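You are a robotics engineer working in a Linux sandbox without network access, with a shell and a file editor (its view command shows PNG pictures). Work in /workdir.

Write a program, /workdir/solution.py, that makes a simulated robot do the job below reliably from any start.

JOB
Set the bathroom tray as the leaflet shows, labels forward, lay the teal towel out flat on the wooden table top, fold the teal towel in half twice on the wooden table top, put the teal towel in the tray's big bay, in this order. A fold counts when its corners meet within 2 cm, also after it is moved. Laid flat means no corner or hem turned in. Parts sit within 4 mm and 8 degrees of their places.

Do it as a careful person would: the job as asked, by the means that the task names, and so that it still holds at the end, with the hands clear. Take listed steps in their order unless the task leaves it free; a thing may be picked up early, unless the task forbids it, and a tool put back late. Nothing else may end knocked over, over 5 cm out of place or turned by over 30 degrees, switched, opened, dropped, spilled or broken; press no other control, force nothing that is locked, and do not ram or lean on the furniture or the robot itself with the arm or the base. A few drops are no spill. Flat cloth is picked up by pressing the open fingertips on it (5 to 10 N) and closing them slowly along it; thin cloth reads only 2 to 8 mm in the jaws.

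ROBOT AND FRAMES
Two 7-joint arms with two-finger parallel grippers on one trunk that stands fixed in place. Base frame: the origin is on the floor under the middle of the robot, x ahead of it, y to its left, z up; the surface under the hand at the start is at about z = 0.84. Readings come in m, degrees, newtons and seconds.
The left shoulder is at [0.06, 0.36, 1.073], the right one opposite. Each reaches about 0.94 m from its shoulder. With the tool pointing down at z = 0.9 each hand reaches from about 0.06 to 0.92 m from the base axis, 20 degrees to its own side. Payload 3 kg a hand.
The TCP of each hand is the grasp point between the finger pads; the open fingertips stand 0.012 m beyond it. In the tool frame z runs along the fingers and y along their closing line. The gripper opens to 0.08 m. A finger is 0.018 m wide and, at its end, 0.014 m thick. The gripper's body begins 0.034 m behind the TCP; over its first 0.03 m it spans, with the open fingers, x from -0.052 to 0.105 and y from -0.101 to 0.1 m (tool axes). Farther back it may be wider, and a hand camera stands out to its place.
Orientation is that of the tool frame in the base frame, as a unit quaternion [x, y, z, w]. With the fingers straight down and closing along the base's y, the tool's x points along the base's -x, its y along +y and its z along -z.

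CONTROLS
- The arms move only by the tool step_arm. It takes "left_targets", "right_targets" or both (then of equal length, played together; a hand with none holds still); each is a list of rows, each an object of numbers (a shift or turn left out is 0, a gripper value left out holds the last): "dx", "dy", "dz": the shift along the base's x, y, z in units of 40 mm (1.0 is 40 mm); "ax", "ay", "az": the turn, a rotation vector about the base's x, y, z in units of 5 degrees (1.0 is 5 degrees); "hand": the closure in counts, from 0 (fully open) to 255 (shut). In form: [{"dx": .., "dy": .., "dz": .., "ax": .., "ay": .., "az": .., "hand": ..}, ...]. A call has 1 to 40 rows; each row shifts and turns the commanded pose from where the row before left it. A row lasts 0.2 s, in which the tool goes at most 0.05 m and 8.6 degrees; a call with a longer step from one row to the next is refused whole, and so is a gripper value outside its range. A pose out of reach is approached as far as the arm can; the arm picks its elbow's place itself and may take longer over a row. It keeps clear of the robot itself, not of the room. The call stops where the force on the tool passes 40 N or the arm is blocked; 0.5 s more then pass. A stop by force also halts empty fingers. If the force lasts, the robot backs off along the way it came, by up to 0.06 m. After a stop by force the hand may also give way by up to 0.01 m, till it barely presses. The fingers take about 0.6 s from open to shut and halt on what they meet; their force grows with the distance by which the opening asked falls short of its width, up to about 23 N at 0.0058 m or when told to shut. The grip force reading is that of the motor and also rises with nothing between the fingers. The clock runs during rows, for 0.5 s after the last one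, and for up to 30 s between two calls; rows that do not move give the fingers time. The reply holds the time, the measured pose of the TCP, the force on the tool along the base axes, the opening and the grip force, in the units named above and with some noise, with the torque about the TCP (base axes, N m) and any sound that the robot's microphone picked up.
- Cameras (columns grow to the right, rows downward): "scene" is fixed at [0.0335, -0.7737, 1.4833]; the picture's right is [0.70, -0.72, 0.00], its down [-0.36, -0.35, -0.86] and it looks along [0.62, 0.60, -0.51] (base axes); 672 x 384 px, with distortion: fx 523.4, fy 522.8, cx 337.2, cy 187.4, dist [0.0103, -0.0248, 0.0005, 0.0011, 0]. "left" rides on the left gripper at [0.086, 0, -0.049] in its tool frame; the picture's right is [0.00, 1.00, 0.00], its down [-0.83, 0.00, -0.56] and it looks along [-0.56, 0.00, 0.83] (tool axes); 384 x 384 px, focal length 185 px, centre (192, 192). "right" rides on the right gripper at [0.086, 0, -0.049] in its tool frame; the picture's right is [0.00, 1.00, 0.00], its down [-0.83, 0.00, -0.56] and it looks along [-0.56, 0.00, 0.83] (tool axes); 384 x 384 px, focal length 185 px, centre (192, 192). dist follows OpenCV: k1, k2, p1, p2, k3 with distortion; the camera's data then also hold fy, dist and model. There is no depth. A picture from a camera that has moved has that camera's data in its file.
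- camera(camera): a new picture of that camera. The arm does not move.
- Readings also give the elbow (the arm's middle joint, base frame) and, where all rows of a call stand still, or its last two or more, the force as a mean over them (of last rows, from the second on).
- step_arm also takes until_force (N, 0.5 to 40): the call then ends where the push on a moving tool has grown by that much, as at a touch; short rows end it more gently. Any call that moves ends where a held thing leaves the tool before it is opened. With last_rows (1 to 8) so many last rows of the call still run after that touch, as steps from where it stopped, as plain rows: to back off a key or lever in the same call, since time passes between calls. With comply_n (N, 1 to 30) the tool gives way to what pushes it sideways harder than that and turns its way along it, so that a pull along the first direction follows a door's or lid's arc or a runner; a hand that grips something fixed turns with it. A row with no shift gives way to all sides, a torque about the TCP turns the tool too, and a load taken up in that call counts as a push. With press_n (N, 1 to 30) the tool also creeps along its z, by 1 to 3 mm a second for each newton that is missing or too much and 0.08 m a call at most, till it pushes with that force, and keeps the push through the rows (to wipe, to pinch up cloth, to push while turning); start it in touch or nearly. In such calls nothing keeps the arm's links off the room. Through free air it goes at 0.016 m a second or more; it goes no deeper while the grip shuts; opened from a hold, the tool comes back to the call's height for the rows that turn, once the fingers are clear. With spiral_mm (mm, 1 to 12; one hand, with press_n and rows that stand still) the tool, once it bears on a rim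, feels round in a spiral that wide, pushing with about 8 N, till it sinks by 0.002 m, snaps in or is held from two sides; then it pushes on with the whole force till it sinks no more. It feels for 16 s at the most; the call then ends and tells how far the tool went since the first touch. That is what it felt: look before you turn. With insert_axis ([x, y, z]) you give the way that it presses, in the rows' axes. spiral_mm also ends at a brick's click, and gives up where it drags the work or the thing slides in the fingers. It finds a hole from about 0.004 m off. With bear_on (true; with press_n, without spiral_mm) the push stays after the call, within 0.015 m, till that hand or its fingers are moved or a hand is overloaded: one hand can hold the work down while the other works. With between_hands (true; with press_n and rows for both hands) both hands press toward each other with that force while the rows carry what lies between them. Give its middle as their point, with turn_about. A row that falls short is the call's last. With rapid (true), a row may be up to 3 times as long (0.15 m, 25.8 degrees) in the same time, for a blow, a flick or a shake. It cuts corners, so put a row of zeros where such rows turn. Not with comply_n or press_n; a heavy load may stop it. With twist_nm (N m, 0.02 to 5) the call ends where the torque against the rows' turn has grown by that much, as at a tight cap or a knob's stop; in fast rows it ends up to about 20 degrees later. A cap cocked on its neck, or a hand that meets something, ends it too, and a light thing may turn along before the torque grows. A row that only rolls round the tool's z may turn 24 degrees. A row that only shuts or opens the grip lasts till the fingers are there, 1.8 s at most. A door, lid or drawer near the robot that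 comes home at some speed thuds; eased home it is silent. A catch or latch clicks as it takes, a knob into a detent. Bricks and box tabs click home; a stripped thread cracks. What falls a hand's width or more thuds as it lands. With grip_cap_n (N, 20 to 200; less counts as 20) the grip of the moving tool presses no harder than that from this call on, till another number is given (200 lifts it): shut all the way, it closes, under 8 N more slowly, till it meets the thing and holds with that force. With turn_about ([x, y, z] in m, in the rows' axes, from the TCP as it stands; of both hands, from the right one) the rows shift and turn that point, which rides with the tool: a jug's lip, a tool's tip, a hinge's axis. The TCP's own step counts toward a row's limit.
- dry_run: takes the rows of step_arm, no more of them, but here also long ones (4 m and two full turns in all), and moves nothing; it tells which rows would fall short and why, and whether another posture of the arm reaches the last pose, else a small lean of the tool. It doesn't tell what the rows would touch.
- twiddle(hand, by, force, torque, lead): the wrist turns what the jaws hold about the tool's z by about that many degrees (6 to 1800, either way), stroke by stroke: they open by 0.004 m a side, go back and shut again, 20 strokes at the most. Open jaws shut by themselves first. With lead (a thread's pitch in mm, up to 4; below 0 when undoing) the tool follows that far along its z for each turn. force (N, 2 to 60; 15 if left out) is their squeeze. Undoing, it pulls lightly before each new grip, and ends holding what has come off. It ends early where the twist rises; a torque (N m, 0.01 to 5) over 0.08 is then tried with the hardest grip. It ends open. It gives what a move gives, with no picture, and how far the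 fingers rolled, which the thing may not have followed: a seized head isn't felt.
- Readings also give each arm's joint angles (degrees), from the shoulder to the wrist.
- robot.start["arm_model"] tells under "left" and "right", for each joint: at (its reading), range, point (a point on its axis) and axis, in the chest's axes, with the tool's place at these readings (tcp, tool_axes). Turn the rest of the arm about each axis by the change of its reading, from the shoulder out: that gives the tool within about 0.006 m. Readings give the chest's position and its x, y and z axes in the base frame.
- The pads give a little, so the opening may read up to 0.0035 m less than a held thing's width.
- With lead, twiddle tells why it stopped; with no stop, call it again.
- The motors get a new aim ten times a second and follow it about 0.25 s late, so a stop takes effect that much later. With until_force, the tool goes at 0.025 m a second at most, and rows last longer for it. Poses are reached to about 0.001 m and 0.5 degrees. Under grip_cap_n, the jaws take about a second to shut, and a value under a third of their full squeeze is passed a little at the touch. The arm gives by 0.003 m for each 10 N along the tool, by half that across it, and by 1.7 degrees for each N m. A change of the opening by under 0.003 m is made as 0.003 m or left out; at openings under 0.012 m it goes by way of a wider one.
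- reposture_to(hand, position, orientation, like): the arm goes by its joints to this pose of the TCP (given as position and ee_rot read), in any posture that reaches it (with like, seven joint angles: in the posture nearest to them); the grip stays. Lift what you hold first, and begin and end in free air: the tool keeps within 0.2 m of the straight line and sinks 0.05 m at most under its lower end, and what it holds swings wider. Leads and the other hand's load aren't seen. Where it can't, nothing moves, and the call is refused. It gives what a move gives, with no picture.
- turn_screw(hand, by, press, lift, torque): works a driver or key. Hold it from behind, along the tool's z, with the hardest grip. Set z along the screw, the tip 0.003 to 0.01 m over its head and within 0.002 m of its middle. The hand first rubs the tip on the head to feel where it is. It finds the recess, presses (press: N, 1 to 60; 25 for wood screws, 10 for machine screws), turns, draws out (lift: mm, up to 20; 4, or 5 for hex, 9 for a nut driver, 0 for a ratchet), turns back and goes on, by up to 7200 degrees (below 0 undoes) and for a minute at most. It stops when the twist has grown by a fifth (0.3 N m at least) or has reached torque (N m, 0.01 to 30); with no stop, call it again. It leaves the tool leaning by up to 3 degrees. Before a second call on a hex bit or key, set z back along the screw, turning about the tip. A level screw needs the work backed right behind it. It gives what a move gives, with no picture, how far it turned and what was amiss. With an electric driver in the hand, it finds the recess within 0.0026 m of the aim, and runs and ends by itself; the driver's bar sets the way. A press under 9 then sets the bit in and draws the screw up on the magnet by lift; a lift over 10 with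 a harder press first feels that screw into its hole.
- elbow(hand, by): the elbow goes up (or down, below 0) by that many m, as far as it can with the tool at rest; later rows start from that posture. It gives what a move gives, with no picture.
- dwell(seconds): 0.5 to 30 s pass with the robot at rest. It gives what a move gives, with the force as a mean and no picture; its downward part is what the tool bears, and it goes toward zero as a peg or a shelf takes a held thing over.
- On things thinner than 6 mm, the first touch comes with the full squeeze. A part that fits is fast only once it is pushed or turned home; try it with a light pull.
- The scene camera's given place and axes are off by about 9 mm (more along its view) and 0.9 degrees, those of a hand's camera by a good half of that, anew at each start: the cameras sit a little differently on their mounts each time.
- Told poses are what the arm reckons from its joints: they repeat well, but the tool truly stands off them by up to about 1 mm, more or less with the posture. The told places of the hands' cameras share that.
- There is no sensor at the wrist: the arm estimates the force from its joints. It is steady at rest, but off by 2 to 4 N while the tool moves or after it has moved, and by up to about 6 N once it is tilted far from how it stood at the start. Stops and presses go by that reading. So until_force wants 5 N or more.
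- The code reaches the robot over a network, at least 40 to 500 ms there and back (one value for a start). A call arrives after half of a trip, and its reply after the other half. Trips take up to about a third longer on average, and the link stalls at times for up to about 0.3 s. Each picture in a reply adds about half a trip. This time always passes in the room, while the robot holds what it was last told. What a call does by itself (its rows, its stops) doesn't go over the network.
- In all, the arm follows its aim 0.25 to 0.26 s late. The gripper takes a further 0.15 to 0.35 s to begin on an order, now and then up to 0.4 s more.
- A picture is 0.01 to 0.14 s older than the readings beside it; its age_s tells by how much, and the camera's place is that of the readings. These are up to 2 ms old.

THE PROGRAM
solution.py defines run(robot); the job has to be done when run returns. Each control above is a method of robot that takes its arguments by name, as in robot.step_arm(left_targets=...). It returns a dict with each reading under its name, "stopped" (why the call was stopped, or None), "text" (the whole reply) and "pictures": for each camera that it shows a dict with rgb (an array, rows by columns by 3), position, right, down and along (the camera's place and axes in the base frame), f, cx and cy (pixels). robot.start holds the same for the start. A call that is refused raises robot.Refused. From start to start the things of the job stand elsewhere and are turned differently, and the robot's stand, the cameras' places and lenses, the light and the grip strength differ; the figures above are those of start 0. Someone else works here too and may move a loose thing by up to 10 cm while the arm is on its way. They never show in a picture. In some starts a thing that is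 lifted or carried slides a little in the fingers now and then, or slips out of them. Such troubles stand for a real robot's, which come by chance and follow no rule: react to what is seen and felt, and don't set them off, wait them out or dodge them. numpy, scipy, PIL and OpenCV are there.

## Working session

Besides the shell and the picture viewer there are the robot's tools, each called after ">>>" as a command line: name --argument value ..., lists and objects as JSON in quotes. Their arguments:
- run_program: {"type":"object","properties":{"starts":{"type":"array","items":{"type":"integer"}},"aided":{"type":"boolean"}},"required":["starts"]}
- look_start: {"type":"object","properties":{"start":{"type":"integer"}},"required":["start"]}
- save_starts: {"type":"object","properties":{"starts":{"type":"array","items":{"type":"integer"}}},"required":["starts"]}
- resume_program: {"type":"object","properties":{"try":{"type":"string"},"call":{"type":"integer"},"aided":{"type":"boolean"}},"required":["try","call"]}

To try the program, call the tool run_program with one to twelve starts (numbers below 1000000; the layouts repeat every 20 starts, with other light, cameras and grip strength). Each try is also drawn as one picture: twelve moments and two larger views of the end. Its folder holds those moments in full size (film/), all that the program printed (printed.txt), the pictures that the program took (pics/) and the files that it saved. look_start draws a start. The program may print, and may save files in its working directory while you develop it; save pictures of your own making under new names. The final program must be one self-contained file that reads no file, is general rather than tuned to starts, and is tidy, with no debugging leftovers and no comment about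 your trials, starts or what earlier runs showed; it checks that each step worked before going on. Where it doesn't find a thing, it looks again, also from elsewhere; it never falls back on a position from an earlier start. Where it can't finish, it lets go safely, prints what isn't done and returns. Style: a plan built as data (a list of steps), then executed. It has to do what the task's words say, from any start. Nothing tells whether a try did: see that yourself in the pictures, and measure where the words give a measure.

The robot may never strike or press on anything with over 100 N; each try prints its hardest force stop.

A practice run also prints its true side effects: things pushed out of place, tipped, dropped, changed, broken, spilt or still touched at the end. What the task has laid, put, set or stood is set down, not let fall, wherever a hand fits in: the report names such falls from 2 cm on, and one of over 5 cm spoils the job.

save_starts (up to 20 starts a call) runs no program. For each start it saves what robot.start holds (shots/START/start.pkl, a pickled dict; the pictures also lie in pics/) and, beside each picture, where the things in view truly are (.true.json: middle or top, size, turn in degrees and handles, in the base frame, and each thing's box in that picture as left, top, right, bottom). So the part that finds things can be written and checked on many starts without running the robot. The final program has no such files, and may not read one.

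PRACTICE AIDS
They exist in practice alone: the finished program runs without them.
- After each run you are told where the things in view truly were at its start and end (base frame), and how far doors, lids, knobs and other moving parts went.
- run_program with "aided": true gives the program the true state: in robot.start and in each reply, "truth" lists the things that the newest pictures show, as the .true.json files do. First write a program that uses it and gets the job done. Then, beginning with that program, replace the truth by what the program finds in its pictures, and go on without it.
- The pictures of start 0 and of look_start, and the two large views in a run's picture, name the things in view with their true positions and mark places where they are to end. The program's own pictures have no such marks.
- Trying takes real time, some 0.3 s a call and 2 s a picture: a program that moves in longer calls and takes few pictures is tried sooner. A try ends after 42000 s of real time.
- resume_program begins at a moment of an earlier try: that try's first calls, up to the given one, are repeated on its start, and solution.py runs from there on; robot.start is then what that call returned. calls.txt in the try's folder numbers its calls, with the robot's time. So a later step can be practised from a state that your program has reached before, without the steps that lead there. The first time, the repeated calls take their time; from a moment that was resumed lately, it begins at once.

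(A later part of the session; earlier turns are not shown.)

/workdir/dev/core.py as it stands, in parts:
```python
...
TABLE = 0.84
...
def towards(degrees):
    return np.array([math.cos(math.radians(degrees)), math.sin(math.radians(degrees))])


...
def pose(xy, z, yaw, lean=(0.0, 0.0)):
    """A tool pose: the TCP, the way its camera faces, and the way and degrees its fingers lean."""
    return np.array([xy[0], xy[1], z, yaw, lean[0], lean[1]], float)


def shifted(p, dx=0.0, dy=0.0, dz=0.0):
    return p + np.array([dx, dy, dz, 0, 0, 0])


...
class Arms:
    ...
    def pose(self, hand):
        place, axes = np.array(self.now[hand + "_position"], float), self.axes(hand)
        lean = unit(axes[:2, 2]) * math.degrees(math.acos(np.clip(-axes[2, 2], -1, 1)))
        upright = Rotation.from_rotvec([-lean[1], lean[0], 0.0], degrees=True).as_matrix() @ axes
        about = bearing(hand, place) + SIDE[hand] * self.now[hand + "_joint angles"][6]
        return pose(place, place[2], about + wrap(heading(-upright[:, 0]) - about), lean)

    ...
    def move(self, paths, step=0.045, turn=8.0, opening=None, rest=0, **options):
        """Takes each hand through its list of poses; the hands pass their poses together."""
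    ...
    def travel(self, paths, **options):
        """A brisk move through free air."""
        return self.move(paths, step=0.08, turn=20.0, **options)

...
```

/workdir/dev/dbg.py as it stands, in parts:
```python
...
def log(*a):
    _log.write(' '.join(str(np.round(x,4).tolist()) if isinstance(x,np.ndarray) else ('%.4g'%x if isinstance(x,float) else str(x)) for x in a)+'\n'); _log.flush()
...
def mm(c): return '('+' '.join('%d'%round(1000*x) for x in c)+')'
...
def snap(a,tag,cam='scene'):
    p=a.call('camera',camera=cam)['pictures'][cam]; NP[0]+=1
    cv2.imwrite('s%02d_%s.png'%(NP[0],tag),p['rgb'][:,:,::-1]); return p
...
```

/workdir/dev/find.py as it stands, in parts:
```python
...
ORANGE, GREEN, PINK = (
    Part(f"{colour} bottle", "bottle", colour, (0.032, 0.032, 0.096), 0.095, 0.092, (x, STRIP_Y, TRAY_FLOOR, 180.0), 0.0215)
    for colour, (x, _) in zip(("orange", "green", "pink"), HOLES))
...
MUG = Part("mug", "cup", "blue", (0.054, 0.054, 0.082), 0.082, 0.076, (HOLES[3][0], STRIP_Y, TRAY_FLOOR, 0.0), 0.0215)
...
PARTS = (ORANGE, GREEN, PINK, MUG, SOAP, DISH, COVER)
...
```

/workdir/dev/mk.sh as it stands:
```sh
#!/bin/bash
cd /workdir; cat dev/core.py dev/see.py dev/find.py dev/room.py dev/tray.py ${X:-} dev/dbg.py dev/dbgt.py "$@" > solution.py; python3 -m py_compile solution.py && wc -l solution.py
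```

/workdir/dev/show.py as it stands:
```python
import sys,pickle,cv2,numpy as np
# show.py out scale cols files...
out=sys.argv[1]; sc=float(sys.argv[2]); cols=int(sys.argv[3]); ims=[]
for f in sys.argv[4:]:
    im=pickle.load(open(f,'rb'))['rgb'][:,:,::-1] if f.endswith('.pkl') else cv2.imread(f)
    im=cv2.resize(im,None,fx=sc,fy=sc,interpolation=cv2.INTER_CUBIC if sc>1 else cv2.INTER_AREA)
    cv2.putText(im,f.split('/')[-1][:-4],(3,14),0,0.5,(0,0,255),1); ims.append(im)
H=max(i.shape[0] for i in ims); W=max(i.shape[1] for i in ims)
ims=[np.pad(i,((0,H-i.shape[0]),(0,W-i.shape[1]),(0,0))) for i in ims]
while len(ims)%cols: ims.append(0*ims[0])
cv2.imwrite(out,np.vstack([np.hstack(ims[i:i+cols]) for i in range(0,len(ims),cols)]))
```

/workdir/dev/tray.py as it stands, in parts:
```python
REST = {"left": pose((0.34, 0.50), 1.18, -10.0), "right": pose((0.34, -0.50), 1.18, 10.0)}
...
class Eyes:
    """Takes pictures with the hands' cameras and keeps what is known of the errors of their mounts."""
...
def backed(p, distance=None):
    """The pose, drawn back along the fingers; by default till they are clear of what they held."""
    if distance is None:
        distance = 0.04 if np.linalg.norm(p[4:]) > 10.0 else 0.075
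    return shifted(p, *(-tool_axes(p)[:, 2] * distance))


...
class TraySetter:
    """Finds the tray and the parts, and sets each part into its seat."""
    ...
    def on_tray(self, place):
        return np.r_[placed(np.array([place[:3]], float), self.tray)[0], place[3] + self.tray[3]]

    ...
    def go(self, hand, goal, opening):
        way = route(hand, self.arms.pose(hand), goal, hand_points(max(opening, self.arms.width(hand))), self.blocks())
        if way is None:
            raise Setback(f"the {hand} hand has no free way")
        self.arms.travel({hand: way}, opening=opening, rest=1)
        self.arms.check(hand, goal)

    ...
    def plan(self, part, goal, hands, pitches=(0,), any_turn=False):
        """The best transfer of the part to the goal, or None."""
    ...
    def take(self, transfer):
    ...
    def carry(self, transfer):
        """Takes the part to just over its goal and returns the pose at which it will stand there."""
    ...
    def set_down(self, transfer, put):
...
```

>>> run_program --starts '[300,303,307,310,313,314]' --aided true

```text
start 300: the program ran to its end; ended at 99 s after 52 calls; force stops 0; side effects: none; picture: runs/018_start300/film.png
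truly, at the start (base frame, m): shampoo refill middle [0.64, 0.005, 0.894], turned -60.0 degrees; shower gel refill middle [0.64, 0.12, 0.894], turned -125.0 degrees; body lotion refill middle [0.64, 0.062, 0.894], turned -70.0 degrees; tooth mug middle [0.55, 0.11, 0.887], turned -90.0 degrees; china soap dish middle [0.555, 0.018, 0.856], turned -10.0 degrees; lemon soap middle [0.467, 0.095, 0.856], turned -102.0 degrees; mug cover middle [0.465, 0.01, 0.854], turned -90.0 degrees; teal towel middle [0.561, -0.287, 0.86], its own corners [[0.641, -0.198, 0.843], [0.567, -0.272, 0.843], [0.389, -0.252, 0.843], [0.569, -0.449, 0.843]], 35% lying open; wooden table top top [0.795, -0.3, 0.84], turned -90.0 degrees; tray's big bay top [0.555, 0.064, 0.846], turned -90.0 degrees; wooden bathroom tray middle [0.555, 0.11, 0.855], turned -90.0 degrees; stud press lever middle [0.906, 0.06, 1.162], turned to -0.0 degrees (shut 0.0, open 38.0); face towel middle [0.82, 0.38, 1.039], its own corners [[0.952, 0.313, 1.037], [0.951, 0.318, 1.042], [0.69, 0.32, 1.043], [0.691, 0.316, 1.037]], 52% lying open; laundry scale pan middle [0.82, 0.38, 1.035], slid to 0.0003 (shut 0.0, open 0.03); yellow t-shirt middle [0.518, 0.407, 0.89], its own corners (two of the hem, then the upper outer ends) [[0.51, 0.487, 0.858], [0.521, 0.415, 0.857], [0.42, 0.358, 0.857], [0.594, 0.462, 0.857]], the middle of its top edge [0.494, 0.319, 0.864], 20% lying open; stud press ram middle [0.955, 0.06, 0.986], slid to -0.0 (shut 0.0, open 0.046)
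truly, at the end (base frame, m): shampoo refill middle [0.581, 0.208, 0.894], turned -85.0 degrees; shower gel refill middle [0.64, 0.12, 0.894], turned -125.0 degrees; body lotion refill middle [0.64, 0.062, 0.894], turned -70.0 degrees; tooth mug middle [0.616, -0.081, 0.881], turned -90.0 degrees; china soap dish middle [0.555, 0.018, 0.856], turned -10.0 degrees; lemon soap middle [0.467, 0.095, 0.856], turned -102.0 degrees; mug cover middle [0.465, 0.01, 0.854], turned -90.0 degrees; teal towel middle [0.561, -0.287, 0.86], its own corners [[0.641, -0.198, 0.843], [0.567, -0.272, 0.843], [0.389, -0.252, 0.843], [0.569, -0.449, 0.843]], 35% lying open; wooden table top top [0.795, -0.3, 0.84], turned -90.0 degrees; tray's big bay top [0.555, 0.064, 0.846], turned -90.0 degrees; wooden bathroom tray middle [0.555, 0.11, 0.855], turned -90.0 degrees; yellow t-shirt middle [0.518, 0.407, 0.89], its own corners (two of the hem, then the upper outer ends) [[0.51, 0.487, 0.858], [0.521, 0.415, 0.857], [0.42, 0.358, 0.857], [0.594, 0.462, 0.857]], the middle of its top edge [0.494, 0.319, 0.864], 20% lying open; small blue tub middle [0.509, 0.411, 0.894], turned -90.0 degrees; laundry scale middle [0.815, 0.381, 0.915], turned -91.0 degrees; laundry scale pan middle [0.819, 0.381, 1.035], slid to 0.0001 (shut 0.0, open 0.03); face towel middle [0.819, 0.381, 1.039], its own corners [[0.95, 0.313, 1.037], [0.95, 0.318, 1.043], [0.689, 0.323, 1.043], [0.689, 0.318, 1.037]], 51% lying open
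truly, parts that move: stud press lever turns from 0 (shut) to 38 (open) degrees: -0 at the start, -0 to -0 on the way, -0 at the end; laundry scale pan slides from 0 (shut) to 30 (open) mm: 0.3 at the start, -0 to 3 on the way, 0.1 at the end; stud press ram slides from 0 (shut) to 46 (open) mm: -0 at the start, -0 to -0 on the way, -0 at the end

start 303: the program ran to its end; ended at 46 s after 35 calls; force stops 0; side effects: bath shampoo is still touched; scale pan is still touched; picture: runs/018_start303/film.png
truly, at the start (base frame, m): shampoo refill middle [0.532, -0.163, 0.888], turned 2.0 degrees; shower gel refill middle [0.561, 0.02, 0.894], turned 81.0 degrees; body lotion refill middle [0.59, -0.038, 0.894], turned -70.0 degrees; tooth mug middle [0.5, 0.01, 0.887], turned -90.0 degrees; china soap dish middle [0.505, -0.082, 0.856], turned -10.0 degrees; lemon soap middle [0.417, -0.005, 0.856], turned -102.0 degrees; mug cover middle [0.401, -0.095, 0.854], turned 75.0 degrees; teal towel middle [0.511, -0.387, 0.86], its own corners [[0.591, -0.298, 0.843], [0.517, -0.372, 0.843], [0.339, -0.352, 0.843], [0.519, -0.549, 0.843]], 35% lying open; wooden table top top [0.745, -0.4, 0.84], turned -90.0 degrees; tray's big bay top [0.505, -0.036, 0.846], turned -90.0 degrees; wooden bathroom tray middle [0.505, 0.01, 0.855], turned -90.0 degrees; stud press lever middle [0.856, -0.04, 1.162], turned to -0.0 degrees (shut 0.0, open 38.0); face towel middle [0.77, 0.28, 1.039], its own corners [[0.902, 0.214, 1.037], [0.901, 0.219, 1.042], [0.64, 0.22, 1.043], [0.641, 0.216, 1.037]], 52% lying open; laundry scale pan middle [0.77, 0.28, 1.035], slid to 0.0003 (shut 0.0, open 0.03); press stud middle [0.78, -0.025, 0.842], turned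 90.0 degrees; press stud middle [0.78, -0.06, 0.842], turned 90.0 degrees
truly, at the end (base frame, m): shampoo refill middle [0.53, 0.109, 0.914], turned -93.0 degrees; shower gel refill middle [0.561, 0.02, 0.894], turned 81.0 degrees; body lotion refill middle [0.59, -0.038, 0.894], turned -70.0 degrees; tooth mug middle [0.5, 0.01, 0.887], turned -90.0 degrees; china soap dish middle [0.505, -0.082, 0.856], turned -10.0 degrees; lemon soap middle [0.417, -0.005, 0.856], turned -102.0 degrees; mug cover middle [0.401, -0.095, 0.854], turned 75.0 degrees; teal towel middle [0.511, -0.387, 0.86], its own corners [[0.591, -0.298, 0.843], [0.517, -0.372, 0.843], [0.339, -0.352, 0.843], [0.519, -0.549, 0.843]], 35% lying open; wooden table top top [0.745, -0.4, 0.84], turned -90.0 degrees; tray's big bay top [0.505, -0.036, 0.846], turned -90.0 degrees; wooden bathroom tray middle [0.505, 0.01, 0.855], turned -90.0 degrees; yellow t-shirt middle [0.468, 0.307, 0.89], its own corners (two of the hem, then the upper outer ends) [[0.46, 0.387, 0.858], [0.471, 0.316, 0.857], [0.37, 0.258, 0.857], [0.544, 0.362, 0.857]], the middle of its top edge [0.444, 0.22, 0.864], 20% lying open; small blue tub middle [0.459, 0.311, 0.894], turned -90.0 degrees; laundry scale middle [0.765, 0.281, 0.915], turned -91.0 degrees; laundry scale pan middle [0.769, 0.281, 1.035], slid to 0.0002 (shut 0.0, open 0.03); press stud middle [0.78, -0.025, 0.842], turned 90.0 degrees
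truly, parts that move: stud press lever turns from 0 (shut) to 38 (open) degrees: -0 at the start, -0 to -0 on the way, -0 at the end; laundry scale pan slides from 0 (shut) to 30 (open) mm: 0.3 at the start, -0 to 1.6 on the way, 0.2 at the end; stud press ram slides from 0 (shut) to 46 (open) mm: -0 at the start, -0 to -0 on the way, -0 at the end

start 307: the program ran to its end; ended at 45 s after 35 calls; force stops 0; side effects: bath shampoo is still touched; scale pan is still touched; picture: runs/018_start307/film.png
truly, at the start (base frame, m): shampoo refill middle [0.629, -0.134, 0.894], turned -60.0 degrees; shower gel refill middle [0.645, -0.051, 0.894], turned 66.0 degrees; body lotion refill middle [0.516, -0.208, 0.888], turned -154.0 degrees; tooth mug middle [0.55, -0.04, 0.887], turned -90.0 degrees; china soap dish middle [0.555, -0.132, 0.856], turned -10.0 degrees; lemon soap middle [0.467, -0.055, 0.856], turned -102.0 degrees; mug cover middle [0.465, -0.14, 0.854], turned -90.0 degrees; teal towel middle [0.561, -0.437, 0.86], its own corners [[0.641, -0.348, 0.843], [0.567, -0.422, 0.843], [0.389, -0.402, 0.843], [0.569, -0.599, 0.843]], 35% lying open; wooden table top top [0.795, -0.45, 0.84], turned -90.0 degrees; tray's big bay top [0.555, -0.086, 0.846], turned -90.0 degrees; wooden bathroom tray middle [0.555, -0.04, 0.855], turned -90.0 degrees; yellow t-shirt middle [0.518, 0.257, 0.89], its own corners (two of the hem, then the upper outer ends) [[0.51, 0.337, 0.858], [0.521, 0.266, 0.857], [0.42, 0.208, 0.857], [0.594, 0.312, 0.857]], the middle of its top edge [0.494, 0.17, 0.864], 20% lying open; small blue tub middle [0.509, 0.261, 0.894], turned -90.0 degrees; stud press lever middle [0.906, -0.09, 1.162],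 turned to -0.0 degrees (shut 0.0, open 38.0); face towel middle [0.82, 0.23, 1.039], its own corners [[0.952, 0.164, 1.037], [0.951, 0.169, 1.042], [0.69, 0.17, 1.043], [0.691, 0.166, 1.037]], 52% lying open; laundry scale pan middle [0.82, 0.23, 1.035], slid to 0.0003 (shut 0.0, open 0.03)
truly, at the end (base frame, m): shampoo refill middle [0.577, 0.061, 0.916], turned -89.0 degrees; shower gel refill middle [0.645, -0.051, 0.894], turned 66.0 degrees; body lotion refill middle [0.516, -0.208, 0.888], turned -154.0 degrees; tooth mug middle [0.55, -0.04, 0.887], turned -90.0 degrees; china soap dish middle [0.555, -0.132, 0.856], turned -10.0 degrees; lemon soap middle [0.467, -0.055, 0.856], turned -102.0 degrees; mug cover middle [0.465, -0.14, 0.854], turned -90.0 degrees; teal towel middle [0.561, -0.437, 0.86], its own corners [[0.641, -0.348, 0.843], [0.567, -0.422, 0.843], [0.389, -0.402, 0.843], [0.569, -0.599, 0.843]], 35% lying open; wooden table top top [0.795, -0.45, 0.84], turned -90.0 degrees; tray's big bay top [0.555, -0.086, 0.846], turned -90.0 degrees; wooden bathroom tray middle [0.555, -0.04, 0.855], turned -90.0 degrees; yellow t-shirt middle [0.518, 0.257, 0.89], its own corners (two of the hem, then the upper outer ends) [[0.51, 0.337, 0.858], [0.521, 0.266, 0.857], [0.42, 0.208, 0.857], [0.594, 0.312, 0.857]], the middle of its top edge [0.494, 0.17, 0.864], 20% lying open; small blue tub middle [0.509, 0.261, 0.894], turned -90.0 degrees; laundry scale middle [0.815, 0.232, 0.915], turned -91.0 degrees; laundry scale pan middle [0.819, 0.232, 1.035], slid to 0.0007 (shut 0.0, open 0.03); face towel middle [0.819, 0.231, 1.039], its own corners [[0.95, 0.163, 1.036], [0.949, 0.168, 1.042], [0.688, 0.173, 1.042], [0.689, 0.169, 1.036]], 51%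 lying open
truly, parts that move: stud press lever turns from 0 (shut) to 38 (open) degrees: -0 at the start, -0 to -0 on the way, -0 at the end; laundry scale pan slides from 0 (shut) to 30 (open) mm: 0.3 at the start, -0 to 1.5 on the way, 0.7 at the end; stud press ram slides from 0 (shut) to 46 (open) mm: -0 at the start, -0 to -0 on the way, -0 at the end

start 310: the program ran to its end; ended at 21 s after 16 calls; force stops 0; side effects: none; picture: runs/018_start310/film.png
truly, at the start (base frame, m): shampoo refill middle [0.49, -0.007, 0.888], turned 51.0 degrees; shower gel refill middle [0.591, 0.19, 0.894], turned -13.0 degrees; body lotion refill middle [0.583, 0.044, 0.894], turned 118.0 degrees; tooth mug middle [0.515, 0.175, 0.887], turned -179.0 degrees; china soap dish middle [0.505, 0.068, 0.856], turned -10.0 degrees; lemon soap middle [0.409, -0.043, 0.85], turned -155.0 degrees; mug cover middle [0.415, 0.06, 0.854], turned -90.0 degrees; teal towel middle [0.511, -0.237, 0.86], its own corners [[0.591, -0.148, 0.843], [0.517, -0.222, 0.843], [0.339, -0.202, 0.843], [0.519, -0.399, 0.843]], 35% lying open; wooden table top top [0.745, -0.25, 0.84], turned -90.0 degrees; tray's big bay top [0.505, 0.114, 0.846], turned -90.0 degrees; stud press lever middle [0.856, 0.11, 1.162], turned to -0.0 degrees (shut 0.0, open 38.0); stud press ram middle [0.905, 0.11, 0.986], slid to -0.0 (shut 0.0, open 0.046); press stud middle [0.78, 0.125, 0.842], turned 90.0 degrees; press stud middle [0.78, 0.09, 0.842], turned 90.0 degrees; wooden bathroom tray middle [0.505, 0.16, 0.855], turned -90.0 degrees; press stud middle [0.78, 0.055, 0.842], turned 90.0 degrees
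truly, at the end (base frame, m): shampoo refill middle [0.49, -0.007, 0.888], turned 51.0 degrees; body lotion refill middle [0.583, 0.044, 0.894], turned 118.0 degrees; tooth mug middle [0.515, 0.175, 0.887], turned -179.0 degrees; china soap dish middle [0.505, 0.068, 0.856], turned -10.0 degrees; lemon soap middle [0.409, -0.043, 0.85], turned -155.0 degrees; mug cover middle [0.415, 0.06, 0.854], turned -90.0 degrees; teal towel middle [0.511, -0.237, 0.86], its own corners [[0.591, -0.148, 0.843], [0.517, -0.222, 0.843], [0.339, -0.202, 0.843], [0.519, -0.399, 0.843]], 35% lying open; wooden table top top [0.745, -0.25, 0.84], turned -90.0 degrees; tray's big bay top [0.505, 0.114, 0.846], turned -90.0 degrees; wooden bathroom tray middle [0.505, 0.16, 0.855], turned -90.0 degrees; press stud middle [0.78, 0.02, 0.842], turned 90.0 degrees; press stud middle [0.78, 0.055, 0.842], turned 90.0 degrees; press stud middle [0.78, 0.09, 0.842], turned 90.0 degrees; press stud middle [0.78, 0.125, 0.842], turned 90.0 degrees; stud press ram middle [0.905, 0.11, 0.986], slid to -0.0 (shut 0.0, open 0.046)
truly, parts that move: stud press lever turns from 0 (shut) to 38 (open) degrees: -0 at the start, -0 to -0 on the way, -0 at the end; stud press ram slides from 0 (shut) to 46 (open) mm: -0 at the start, -0 to -0 on the way, -0 at the end; laundry scale pan slides from 0 (shut) to 30 (open) mm: 0.3 at the start, 0.3 to 0.3 on the way, 0.3 at the end

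start 313: the program ran to its end; ended at 82 s after 50 calls; force stops 0; side effects: none; picture: runs/018_start313/film.png
truly, at the start (base frame, m): shampoo refill middle [0.556, -0.111, 0.888], turned -138.0 degrees; shower gel refill middle [0.59, 0.07, 0.894], turned -125.0 degrees; body lotion refill middle [0.59, 0.012, 0.894], turned -70.0 degrees; tooth mug middle [0.484, 0.075, 0.887], turned -172.0 degrees; china soap dish middle [0.47, -0.036, 0.856], turned 173.0 degrees; lemon soap middle [0.399, 0.001, 0.856], turned -88.0 degrees; mug cover middle [0.392, -0.146, 0.848], turned 15.0 degrees; teal towel middle [0.511, -0.337, 0.86], its own corners [[0.591, -0.248, 0.843], [0.517, -0.322, 0.843], [0.339, -0.302, 0.843], [0.519, -0.499, 0.843]], 35% lying open; wooden table top top [0.745, -0.35, 0.84], turned -90.0 degrees; tray's big bay top [0.505, 0.014, 0.846], turned -90.0 degrees; wooden bathroom tray middle [0.505, 0.06, 0.855], turned -90.0 degrees; stud press lever middle [0.856, 0.01, 1.162], turned to -0.0 degrees (shut 0.0, open 38.0); press stud middle [0.78, 0.025, 0.842], turned 90.0 degrees; press stud middle [0.78, -0.01, 0.842], turned 90.0 degrees; press stud middle [0.78, -0.045, 0.842], turned 90.0 degrees; press stud middle [0.78, -0.08, 0.842], turned 90.0 degrees
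truly, at the end (base frame, m): shampoo refill middle [0.531, 0.157, 0.894], turned -87.0 degrees; shower gel refill middle [0.536, 0.041, 0.894], turned -90.0 degrees; body lotion refill middle [0.596, -0.041, 0.894], turned -93.0 degrees; tooth mug middle [0.484, 0.075, 0.887], turned -172.0 degrees; china soap dish middle [0.47, -0.036, 0.856], turned 173.0 degrees; lemon soap middle [0.399, 0.001, 0.856], turned -88.0 degrees; mug cover middle [0.392, -0.146, 0.848], turned 15.0 degrees; teal towel middle [0.511, -0.337, 0.86], its own corners [[0.591, -0.248, 0.843], [0.517, -0.322, 0.843], [0.339, -0.302, 0.843], [0.519, -0.499, 0.843]], 35% lying open; wooden table top top [0.745, -0.35, 0.84], turned -90.0 degrees; tray's big bay top [0.505, 0.014, 0.846], turned -90.0 degrees; wooden bathroom tray middle [0.505, 0.06, 0.855], turned -90.0 degrees; yellow t-shirt middle [0.468, 0.357, 0.89], its own corners (two of the hem, then the upper outer ends) [[0.46, 0.437, 0.858], [0.471, 0.366, 0.857], [0.37, 0.308, 0.857], [0.544, 0.412, 0.857]], the middle of its top edge [0.444, 0.27, 0.864], 20% lying open; small blue tub middle [0.459, 0.361, 0.894], turned -90.0 degrees; laundry scale middle [0.766, 0.33, 0.915], turned -90.0 degrees; press stud middle [0.78, 0.025, 0.842], turned 90.0 degrees; laundry scale pan middle [0.77, 0.33, 1.035], slid to 0.0003 (shut 0.0, open 0.03)
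truly, parts that move: stud press lever turns from 0 (shut) to 38 (open) degrees: -0 at the start, -0 to -0 on the way, -0 at the end; laundry scale pan slides from 0 (shut) to 30 (open) mm: 0.3 at the start, 0.3 to 0.3 on the way, 0.3 at the end; stud press ram slides from 0 (shut) to 46 (open) mm: -0 at the start, -0 to -0 on the way, -0 at the end

start 314: the program ran to its end; ended at 72 s after 38 calls; force stops 0; side effects: none; picture: runs/018_start314/film.png
truly, at the start (base frame, m): shampoo refill middle [0.45, -0.059, 0.888], turned 149.0 degrees; shower gel refill middle [0.54, 0.145, 0.894], turned -111.0 degrees; body lotion refill middle [0.54, 0.062, 0.894], turned -70.0 degrees; tooth mug middle [0.45, 0.11, 0.887], turned -90.0 degrees; china soap dish middle [0.455, 0.018, 0.856], turned -10.0 degrees; lemon soap middle [0.356, 0.013, 0.856], turned 164.0 degrees; mug cover middle [0.36, -0.082, 0.848], turned -153.0 degrees; teal towel middle [0.461, -0.287, 0.86], its own corners [[0.541, -0.198, 0.843], [0.467, -0.272, 0.843], [0.289, -0.252, 0.843], [0.469, -0.449, 0.843]], 35% lying open; wooden table top top [0.695, -0.3, 0.84], turned -90.0 degrees; tray's big bay top [0.455, 0.064, 0.846], turned -90.0 degrees; wooden bathroom tray middle [0.455, 0.11, 0.855], turned -90.0 degrees; bathroom tray leaflet middle [0.795, -0.425, 0.973], turned -90.0 degrees; film sleeve middle [0.6, -0.6, 0.84], its own corners [[0.66, -0.68, 0.84], [0.66, -0.52, 0.84], [0.54, -0.52, 0.84], [0.54, -0.68, 0.84]], 100% lying open
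truly, at the end (base frame, m): shampoo refill middle [0.48, 0.208, 0.894], turned -89.0 degrees; shower gel refill middle [0.544, 0.01, 0.894], turned -91.0 degrees; body lotion refill middle [0.54, 0.062, 0.894], turned -70.0 degrees; tooth mug middle [0.45, 0.11, 0.887], turned -90.0 degrees; china soap dish middle [0.455, 0.018, 0.856], turned -10.0 degrees; lemon soap middle [0.356, 0.013, 0.856], turned 164.0 degrees; mug cover middle [0.36, -0.082, 0.848], turned -153.0 degrees; teal towel middle [0.461, -0.287, 0.86], its own corners [[0.541, -0.198, 0.843], [0.467, -0.272, 0.843], [0.289, -0.252, 0.843], [0.469, -0.449, 0.843]], 35% lying open; wooden table top top [0.695, -0.3, 0.84], turned -90.0 degrees; tray's big bay top [0.455, 0.064, 0.846], turned -90.0 degrees; wooden bathroom tray middle [0.455, 0.11, 0.855], turned -90.0 degrees; yellow t-shirt middle [0.418, 0.407, 0.89], its own corners (two of the hem, then the upper outer ends) [[0.41, 0.487, 0.858], [0.421, 0.415, 0.857], [0.32, 0.358, 0.857], [0.494, 0.462, 0.857]], the middle of its top edge [0.394, 0.319, 0.864], 20% lying open; small blue tub middle [0.409, 0.411, 0.894], turned -90.0 degrees; laundry scale middle [0.716, 0.38, 0.915], turned -90.0 degrees; press stud middle [0.73, 0.075, 0.842], turned 90.0 degrees; laundry scale pan middle [0.72, 0.38, 1.035], slid to 0.0003 (shut 0.0, open 0.03)
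truly, parts that move: stud press lever turns from 0 (shut) to 38 (open) degrees: -0 at the start, -0 to -0 on the way, -0 at the end; stud press ram slides from 0 (shut) to 46 (open) mm: -0 at the start, -0 to -0 on the way, -0 at the end; laundry scale pan slides from 0 (shut) to 30 (open) mm: 0.3 at the start, 0.3 to 0.3 on the way, 0.3 at the end
```

```bash
cd /workdir; for r in runs/018_*; do echo "## $r"; cat $r/log.txt | cut -c1-260 | grep -v '^   fit' | head -70; done
```

```text
## runs/018_start300
tray left [0.5555, 0.1118, 0.84, 0.2196] [-0.0044, -0.0023, 0.0041, -0.0036, -0.0023, -0.0067]
 p4 loc orange bottle (1 2 0) -4
 p4 loc green bottle (0 3 0) 5
 p4 loc pink bottle (1 2 0) 1
 p4 loc mug (0 2 0)
 p4 loc soap (1 2 0) 0
 p4 loc soap dish (1 2 0) 1
 p4 loc mug cover (1 2 0)
 p5 loc orange bottle (0 2 0) -8
 p6 loc orange bottle (1 1 0) 0
 p7 loc orange bottle (0 2 0) -6
t24 TRANSFER left orange bottle cost 0.7 yaw -81->-105 lean 0 to (26 99 6)
  took w 0.0218 [-0.3, 0.0, 0.2, -0.1, 0.1, -0.1]
  p8 inhand (0 2 0) -6 TILT1 w 0.0218
   NOTE ["stopped in row 8 (left hand): the force on the tool changed by as much as was asked; the commanded pose now lies on the row's line, as far along as the tool got"]
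  landed [0.0, 0.0] [-0.4, -1.8, 15.3, -0.6, 0.9, 0.9] [-0.7, -0.2, 1.5] True
   NOTE ["stopped in row 5 (left hand): the force on the tool changed by as much as was asked; the commanded pose now lies on the row's line, as far along as the tool got"]
  landed [-0.4, -1.4] [-0.2, -2.3, 23.7, -0.2, 0.2, 0.3] [-1.0, -2.1, 1.0] True
   NOTE ["stopped in row 5 (left hand): the force on the tool changed by as much as was asked; the commanded pose now lies on the row's line, as far along as the tool got"]
  landed [0.4, 1.4] [0.5, -1.0, 20.8, -0.9, 0.8, 0.7] [0.4, -0.2, 0.5] True
   NOTE ["stopped in row 6 (left hand): the force on the tool changed by as much as was asked; the commanded pose now lies on the row's line, as far along as the tool got"]
  landed [1.4, -0.4] [1.7, -1.6, 21.2, -0.4, 0.7, 0.6] [-1.4, -1.6, 2.4] True
   NOTE ["stopped in row 6 (left hand): the force on the tool changed by as much as was asked; the commanded pose now lies on the row's line, as far along as the tool got"]
  landed [-1.4, 0.4] [-1.8, -1.1, 20.6, -0.6, 0.1, 0.1] [-1.7, 0.4, 0.2] True
   NOTE ["stopped in row 12 (left hand): the force on the tool changed by as much as was asked; the commanded pose now lies on the row's line, as far along as the tool got"]
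  landed [-0.8, -2.9] [-0.5, -3.2, 6.8, -0.4, 0.4, 0.6] [-2.6, -2.1, 1.0] True
 p9 loc orange bottle (0 2 0) -8
 p10 loc orange bottle (0 2 0) 2
 p11 loc mug (-1 2 0)
t70 TRANSFER left mug cost 0.0 yaw -75->-75 lean 0 to (60 -190 0)
  took w 0.0541 [0.1, -0.3, 0.2, -0.0, 0.4, 0.3]
  p12 inhand (0 2 0) TILT1 w 0.0541
  landed [0.0, 0.0] [0.0, -0.8, 0.2, -0.1, 0.2, 0.0] [-1.5, 0.5, 4.1] False
 p13 loc mug (1 -3 0)
 p14 loc orange bottle (120 72 -6) -22
SETBACK no grip on the orange bottle was found ['set:1077', 'g:1139', 'approach:1007', 'next_transfer:980'] [0.5531, 0.1896, 0.9641, 37.2301, 40.1365, 30.2531] [0.3398, -0.5001, 1.18, 9.87, -0.0099, 0.1142]
## runs/018_start303
tray left [0.5075, 0.01, 0.84, -0.1481] [-0.0007, -0.0, 0.0066, -0.0026, -0.0053, 0.0051]
 p4 loc orange bottle (1 2 0) 4
 p4 loc green bottle (3 1 0) -102
 p4 loc pink bottle (2 0 0) 1
 p4 loc mug (3 1 0)
 p4 loc soap (3 2 0) -0
 p4 loc soap dish (3 1 0) 1
 p4 loc mug cover (3 2 0)
 p5 loc orange bottle (2 2 0) 4
t13 TRANSFER left orange bottle cost 1.1 yaw -9->-105 lean 0 to (26 98 6)
  took w 0.0213 [-0.5, -0.7, -1.0, -0.3, 0.2, -0.0]
  p6 inhand (0 -1 -2) 3 TILT1 w 0.0213
   NOTE ["stopped in row 4 (left hand): the force on the tool changed by as much as was asked; the commanded pose now lies on the row's line, as far along as the tool got"]
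  landed [0.0, 0.0] [-0.8, -1.3, 22.7, -0.1, 0.1, 0.5] [-2.2, -2.3, 2.5] True
   NOTE ["stopped in row 5 (left hand): the force on the tool changed by as much as was asked; the commanded pose now lies on the row's line, as far along as the tool got"]
  landed [-0.4, -1.4] [-0.3, -2.0, 21.5, -0.4, 0.6, -0.1] [-0.9, -1.9, 0.1] True
   NOTE ["stopped in row 5 (left hand): the force on the tool changed by as much as was asked; the commanded pose now lies on the row's line, as far along as the tool got"]
  landed [0.4, 1.4] [-0.8, -0.3, 20.4, -0.5, 0.6, 0.7] [-0.6, 0.8, -0.4] True
   NOTE ["stopped in row 5 (left hand): the force on the tool changed by as much as was asked; the commanded pose now lies on the row's line, as far along as the tool got"]
  landed [1.4, -0.4] [2.5, -1.6, 22.6, -0.1, 0.9, 0.4] [0.8, -1.3, 0.4] True
   NOTE ["stopped in row 5 (left hand): the force on the tool changed by as much as was asked; the commanded pose now lies on the row's line, as far along as the tool got"]
  landed [-1.4, 0.4] [-2.3, -0.5, 21.3, -0.4, -0.3, 0.5] [-1.5, -3.0, 0.4] True
   NOTE ["stopped in row 5 (left hand): the force on the tool changed by as much as was asked; the commanded pose now lies on the row's line, as far along as the tool got"]
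  landed [-0.8, -2.9] [-0.7, -2.4, 21.8, 0.4, 0.4, -0.3] [-3.2, -0.5, 1.1] True
   NOTE ["stopped in row 4 (left hand): the force on the tool changed by as much as was asked; the commanded pose now lies on the row's line, as far along as the tool got"]
  landed [0.8, 2.9] [-0.6, 1.4, 21.7, -1.0, 0.7, 0.6] [0.8, 0.0, 0.2] True
   NOTE ["stopped in row 4 (left hand): the force on the tool changed by as much as was asked; the commanded pose now lies on the row's line, as far along as the tool got"]
  landed [2.9, -0.8] [3.2, -2.0, 22.1, -0.1, 0.5, 0.3] [-1.4, -1.7, 1.4] True
   NOTE ["stopped in row 6 (left hand): the force on the tool changed by as much as was asked; the commanded pose now lies on the row's line, as far along as the tool got"]
  landed [-2.9, 0.8] [-3.2, 0.2, 19.9, -0.1, 0.2, 0.3] [-2.2, 0.4, 1.3] True
SETBACK the orange bottle does not go into its place ['set:1082', 'set_down:1058'] [0.5306, 0.1089, 0.9569, -105.2749, 0.2036, 0.2996] [0.3398, -0.5002, 1.1799, 10.0983, -0.2283, -0.0202]
## runs/018_start307
tray left [0.5543, -0.0397, 0.84, 0.16] [0.0047, 0.0031, 0.0027, -0.0039, 0.0031, -0.0034]
 p4 loc orange bottle (-1 1 0) -2
 p4 loc green bottle (-1 1 0) -2
 p4 loc pink bottle (0 1 0) 1
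 p4 loc mug (0 1 0)
 p4 loc soap (0 1 0) 0
 p4 loc soap dish (0 1 0) 0
 p4 loc mug cover (0 1 0)
 p5 loc orange bottle (-1 0 0) -2
t12 TRANSFER left orange bottle cost 0.7 yaw -77->-105 lean 0 to (26 98 6)
  took w 0.0211 [0.3, -0.1, 0.0, 0.1, 0.1, 0.1]
  p6 inhand (0 0 0) -2 w 0.0211
   NOTE ["stopped in row 8 (left hand): the force on the tool changed by as much as was asked; the commanded pose now lies on the row's line, as far along as the tool got"]
  landed [0.0, 0.0] [-0.5, -1.6, 14.2, -0.4, 0.6, 0.7] [-3.1, -3.5, -0.9] True
   NOTE ["stopped in row 6 (left hand): the force on the tool changed by as much as was asked; the commanded pose now lies on the row's line, as far along as the tool got"]
  landed [-0.4, -1.4] [0.1, -2.0, 19.5, -0.4, 0.3, 0.1] [-1.0, -1.4, -0.1] True
   NOTE ["stopped in row 5 (left hand): the force on the tool changed by as much as was asked; the commanded pose now lies on the row's line, as far along as the tool got"]
  landed [0.4, 1.4] [0.8, 0.2, 22.3, -0.4, 0.6, 0.5] [-2.6, -3.7, 0.0] True
   NOTE ["stopped in row 7 (left hand): the force on the tool changed by as much as was asked; the commanded pose now lies on the row's line, as far along as the tool got"]
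  landed [1.4, -0.4] [0.6, -0.9, 20.1, -0.1, 0.5, 0.3] [-3.3, -1.3, 4.1] True
   NOTE ["stopped in row 9 (left hand): the force on the tool changed by as much as was asked; the commanded pose now lies on the row's line, as far along as the tool got"]
  landed [-1.4, 0.4] [-1.5, -0.5, 13.9, -0.5, 0.5, 0.5] [-3.1, -2.2, -0.6] True
   NOTE ["stopped in row 6 (left hand): the force on the tool changed by as much as was asked; the commanded pose now lies on the row's line, as far along as the tool got"]
  landed [-0.8, -2.9] [-0.4, -2.1, 19.7, 0.0, -0.0, -0.2] [-2.5, -1.3, -1.4] True
   NOTE ["stopped in row 5 (left hand): the force on the tool changed by as much as was asked; the commanded pose now lies on the row's line, as far along as the tool got"]
  landed [0.8, 2.9] [1.0, 1.1, 21.6, -0.5, 1.0, 0.4] [-1.1, -0.1, 0.7] True
   NOTE ["stopped in row 5 (left hand): the force on the tool changed by as much as was asked; the commanded pose now lies on the row's line, as far along as the tool got"]
  landed [2.9, -0.8] [2.7, -1.4, 21.6, -0.1, 0.1, 0.1] [-3.2, -1.8, 1.9] True
   NOTE ["stopped in row 5 (left hand): the force on the tool changed by as much as was asked; the commanded pose now lies on the row's line, as far along as the tool got"]
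  landed [-2.9, 0.8] [-3.2, 1.1, 21.7, -0.4, -0.3, 0.2] [-1.1, -0.3, 2.7] True
SETBACK the orange bottle does not go into its place ['set:1082', 'set_down:1058'] [0.5768, 0.0598, 0.9597, -105.2054, -0.3, 0.2036] [0.3395, -0.5003, 1.1799, 9.6415, -0.095, -0.2381]
## runs/018_start310
tray left [0.5044, 0.1596, 0.84, 0.1199] [0.0062, 0.002, -0.0076, 0.0061, -0.0001, -0.0089]
 p4 loc orange bottle (0 0 0) 6
 p4 loc green bottle (-1 0 0) -5
 p4 loc pink bottle (0 0 0) 2
 p4 loc mug (-1 0 0)
 p4 loc soap (0 0 0) 0
 p4 loc soap dish (0 0 0) 0
 p4 loc mug cover (-1 -1 0)
 p5 loc orange bottle (0 0 0) 1
t13 TRANSFER left orange bottle cost 1.2 yaw -173->45 lean 0 to (26 99 6)
  took w 0.0212 [0.6, -0.6, -0.1, 0.1, -0.0, 0.1]
SETBACK the orange bottle has no free way ['set:1082', 'carry:1030'] [0.4906, -0.0077, 0.932, -172.8902, -0.0071, 0.1144] [0.3393, -0.4996, 1.1797, 9.9842, -0.0942, -0.2383]
## runs/018_start313
tray left [0.5058, 0.0594, 0.84, 0.1006] [-0.0016, 0.0001, -0.0033, -0.0018, -0.0062, -0.0069]
 p4 loc orange bottle (1 0 0) -2
 p4 loc green bottle (1 1 0) 2
 p4 loc pink bottle (1 0 0) -1
 p4 loc mug (1 1 0)
 p4 loc soap (1 1 0) 0
 p4 loc soap dish (1 0 0) -0
 p4 loc mug cover (1 0 0)
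 p5 loc orange bottle (1 0 0) -2
t15 TRANSFER left orange bottle cost 0.6 yaw -65->-15 lean 0 to (26 98 6)
  took w 0.0211 [0.2, -0.0, -0.1, 0.0, 0.2, -0.4]
  p6 inhand (0 1 0) -2 TILT1 w 0.0211
   NOTE ["stopped in row 15 (left hand): the force on the tool changed by as much as was asked; the commanded pose now lies on the row's line, as far along as the tool got"]
  landed [0.0, 0.0] [0.4, -0.1, 0.2, -0.2, 0.0, 0.0] [1.0, 0.9, 2.5] True
 p7 loc orange bottle (1 1 0) -3
 p8 loc orange bottle (-8 -25 0) -116
 p9 loc green bottle (1 1 0) 0
t41 TRANSFER left green bottle cost 0.2 yaw -80->-45 lean 0 to (30 -18 6)
  took w 0.0211 [0.4, -0.3, -0.1, -0.1, -0.2, -0.0]
  p10 inhand (0 0 0) 0 TILT1 w 0.0211
  landed [0.0, 0.0] [-0.1, -0.1, 0.0, 0.2, 0.1, -0.1] [1.0, 1.4, 4.0] False
 p11 loc green bottle (1 1 0) 3
 p12 loc pink bottle (1 1 0) 3
t60 TRANSFER left pink bottle cost 0.3 yaw -22->-45 lean 0 to (90 -100 6)
  took w 0.0211 [0.9, -0.4, -0.5, -0.0, -0.2, -0.1]
  p13 inhand (1 -1 0) 3 w 0.0211
  landed [0.0, 0.0] [-0.3, 0.1, 0.2, -0.3, 0.1, 0.2] [0.1, 2.5, 3.8] False
 p14 loc pink bottle (0 1 0) 3
 p15 loc orange bottle (124 -42 -6) 154
SETBACK no grip on the orange bottle was found ['set:1077', 'g:1139', 'approach:1007', 'next_transfer:980'] [0.4977, 0.1511, 0.9665, -37.6548, 35.6423, -27.4424] [0.341, -0.4997, 1.1802, 10.0983, -0.0101, 0.1142]
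## runs/018_start314
tray left [0.4533, 0.1091, 0.84, -0.0129] [0.0025, -0.0001, 0.0027, 0.0084, 0.0068, 0.0087]
 p4 loc orange bottle (-2 0 0) 1
 p4 loc green bottle (-2 0 0) -1
 p4 loc pink bottle (-2 -1 0) -1
 p4 loc mug (-1 0 0)
 p4 loc soap (-1 1 0) 0
 p4 loc soap dish (-1 0 0) 0
 p4 loc mug cover (-1 0 0)
 p5 loc orange bottle (-1 0 0) -1
t16 TRANSFER left orange bottle cost 0.7 yaw -77->45 lean 0 to (26 98 6)
  took w 0.0211 [-0.1, 0.1, -0.1, -0.1, 0.1, 0.3]
  p6 inhand (-1 0 -1) -1 w 0.0211
   NOTE ["stopped in row 15 (left hand): the force on the tool changed by as much as was asked; the commanded pose now lies on the row's line, as far along as the tool got"]
  landed [0.0, 0.0] [0.4, 0.5, -0.2, 0.0, -0.0, 0.1] [-0.1, 0.7, 0.5] True
 p7 loc orange bottle (-1 0 0) -1
 p8 loc orange bottle (-1 0 0) 2
 p9 loc green bottle (-1 0 0) 0
t44 TRANSFER left green bottle cost 0.2 yaw -66->-45 lean 0 to (90 -100 6)
  took w 0.0211 [0.1, 0.3, 0.9, 0.3, 0.0, -0.2]
  p10 inhand (-1 -1 1) 1 TILT1 w 0.0211
   NOTE ["stopped in row 3 (left hand): the force on the tool changed by as much as was asked; the commanded pose now lies on the row's line, as far along as the tool got"]
  landed [0.0, 0.0] [0.1, -0.0, -0.1, -0.2, 0.0, 0.1] [-1.0, 1.5, 1.6] True
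 p11 loc green bottle (-1 0 0) 2
 p12 loc orange bottle (131 28 -6) 14
SETBACK no grip on the orange bottle was found ['set:1077', 'g:1139', 'approach:1007', 'next_transfer:980'] [0.4462, 0.1968, 0.9642, 18.1756, 47.6758, 15.8959] [0.3396, -0.5001, 1.1796, 9.87, -0.0099, 0.1142]
```

```bash
cd /workdir; ls runs/018_start307/film runs/018_start307/*.png; python3 dev/show.py v/a.png 1.0 2 runs/018_start307/film/11*.png runs/018_start307/s*.png runs/018_start303/film/11*.png runs/018_start303/s*.png
```

```text
runs/018_start307/film.png
runs/018_start307/s07_fail.png

runs/018_start307/film:
00_0s.png
01_6s.png
02_12s.png
03_12s.png
04_20s.png
05_26s.png
06_32s.png
07_38s.png
08_43s.png
09_43s.png
10_45s.png
11_45s.png
```

View /workdir/v/a.png

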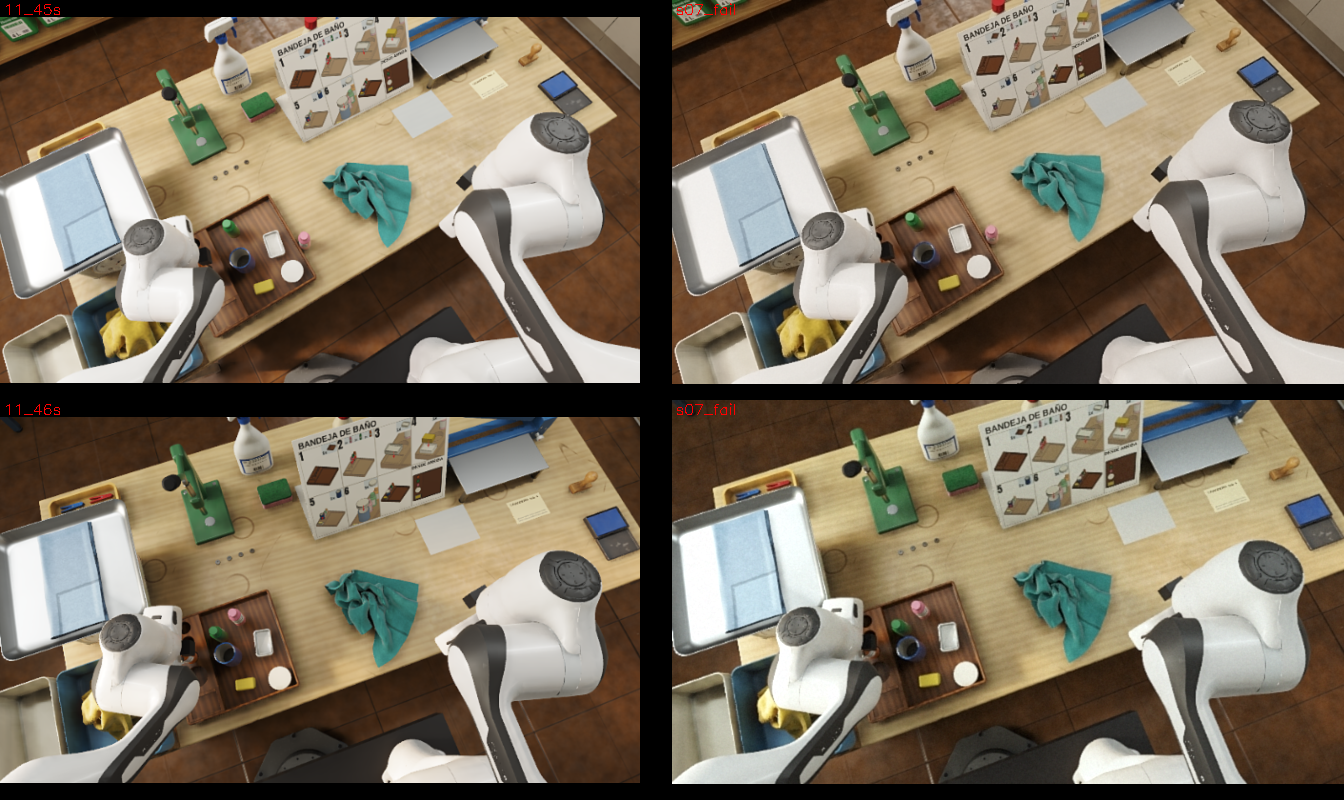

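```bash
cd /workdir; cat > dev/e14.py <<'E'
@guarded
def run(a):
    T=TraySetter(a,Eyes(a)); a.travel({'right':REST['right']}); T.busy='left'; snap(a,'s')
    T.tray=T.first_tray=np.r_[.505,.16,TABLE,0]; O=T.tray[:2]
    T.places={p:np.r_[O+np.array(v[:2])/1e3,TABLE+v[2],0] for p,v in zip(PARTS,[(41,-168,0),(-31,-170,0),(84,-47,.006),(15,-20,.006),(-88,-14,.006),(0,-91,.006),(-90,-99,.006)])}
    T.inhand=lambda *k:0
    def probe(tag,p,d,n,op=0.0,go=True):
        if go: T.go('left',p,op)
        else: a.move({'left':p},step=0.03,rest=1,opening=op)
        r=a.move({'left':shifted(p,*(np.array(d)*n))},step=0.003,until_force=5)
        q=a.pose('left'); log(tag,'yaw %.0f lean %.0f'%(p[3],np.linalg.norm(p[4:])),mm(q[:3]-np.r_[O,0]),bool(r['stopped']),np.array(r['left_ft_force']))
        a.move({'left':p},step=0.03)
    global log
    l0=log; log=lambda *k: None if k[0]=='   NOTE' else l0(*k)
    V=START//20
    if V==0:
        for z in (1.04,1.06):
            probe('edge y',pose(O+[.17,.075],z,90-180),(0,1,0),.04)
            probe('edge x',pose(O+[.07,.17],z,0),(1,0,0),.04)
            probe('corner',pose(O+[.075,.08],z,45),(1,1,0),.04)
        probe('rim',pose(O+[.17,.112],1.09,-90),(0,0,-1),.05)
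        probe('rimcorner',pose(O+[.108,.113],1.09,45),(0,0,-1),.05)
        for z in (1.0,0.98,0.96,0.94):
            probe('boxside',pose(O+[.02,.11],z,0),(1,0,0),.07,0.04)
    if V==1:
        for z in (1.0,0.98,0.96,0.94):
            probe('palmside',pose(O+[.03,.045],z+.005,0),(1,0,0),.07,0.04)
        for yaw in (-105,-15,45,60):
          for z in (0.967,0.94):
            probe('A',pose(O+[.016,.0885],z,yaw),(1,1,0),.04,0.04)
    if V>=2:
        for part,g in ((MUG,(-0.1,-0.19,0.0,0)),(PINK,(0.1,-0.19,0.0,0))):
            t=T.plan(part,T.on_tray(g),['left'],any_turn=True); T.go('left',backed(t.take.pose),part.opening); T.take(t); T.set_down(t,T.carry(t))
        for yaw,lean in {2:((15,50),(30,50),(45,50),(60,50)),3:((45,45),(60,45),(75,50),(45,55)),4:((-15,25),(0,35),(30,35),(0,45))}[V]:
            for k,z in enumerate((0.967,0.938)):
                probe('B',pose(O+[.046,.0985]-0.004*towards(yaw),z,yaw,lean*towards(yaw)),(1,0,0),.085,0.04,k==0)
E
dev/mk.sh dev/e14.py; for s in 18 38 58 78 98; do python3 dev/mock.py $s; tail -2 /tmp/m_start$s/log.txt | cut -c1-200; done
```

```text
1188 solution.py
mock ok, sim time 83
boxside yaw 0 lean 0 (90 110 960) False [0.0, 0.0, 0.0]
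boxside yaw 0 lean 0 (90 110 940) False [0.0, 0.0, 0.0]
mock ok, sim time 83
A yaw 60 lean 0 (56 128 967) False [0.0, 0.0, 0.0]
A yaw 60 lean 0 (56 128 940) False [0.0, 0.0, 0.0]
mock ok, sim time 6
SETBACK the mug is not in the fingers ['g:1139', 'take:1020'] [0.52, 0.14, 0.922, -75.0, 0.0, 0.0] [0.34, -0.5, 1.18, 10.0, 0.0, 0.0]
mock ok, sim time 6
SETBACK the mug is not in the fingers ['g:1139', 'take:1020'] [0.52, 0.14, 0.922, -75.0, 0.0, 0.0] [0.34, -0.5, 1.18, 10.0, 0.0, 0.0]
mock ok, sim time 6
SETBACK the mug is not in the fingers ['g:1139', 'take:1020'] [0.52, 0.14, 0.922, -75.0, 0.0, 0.0] [0.34, -0.5, 1.18, 10.0, 0.0, 0.0]
```

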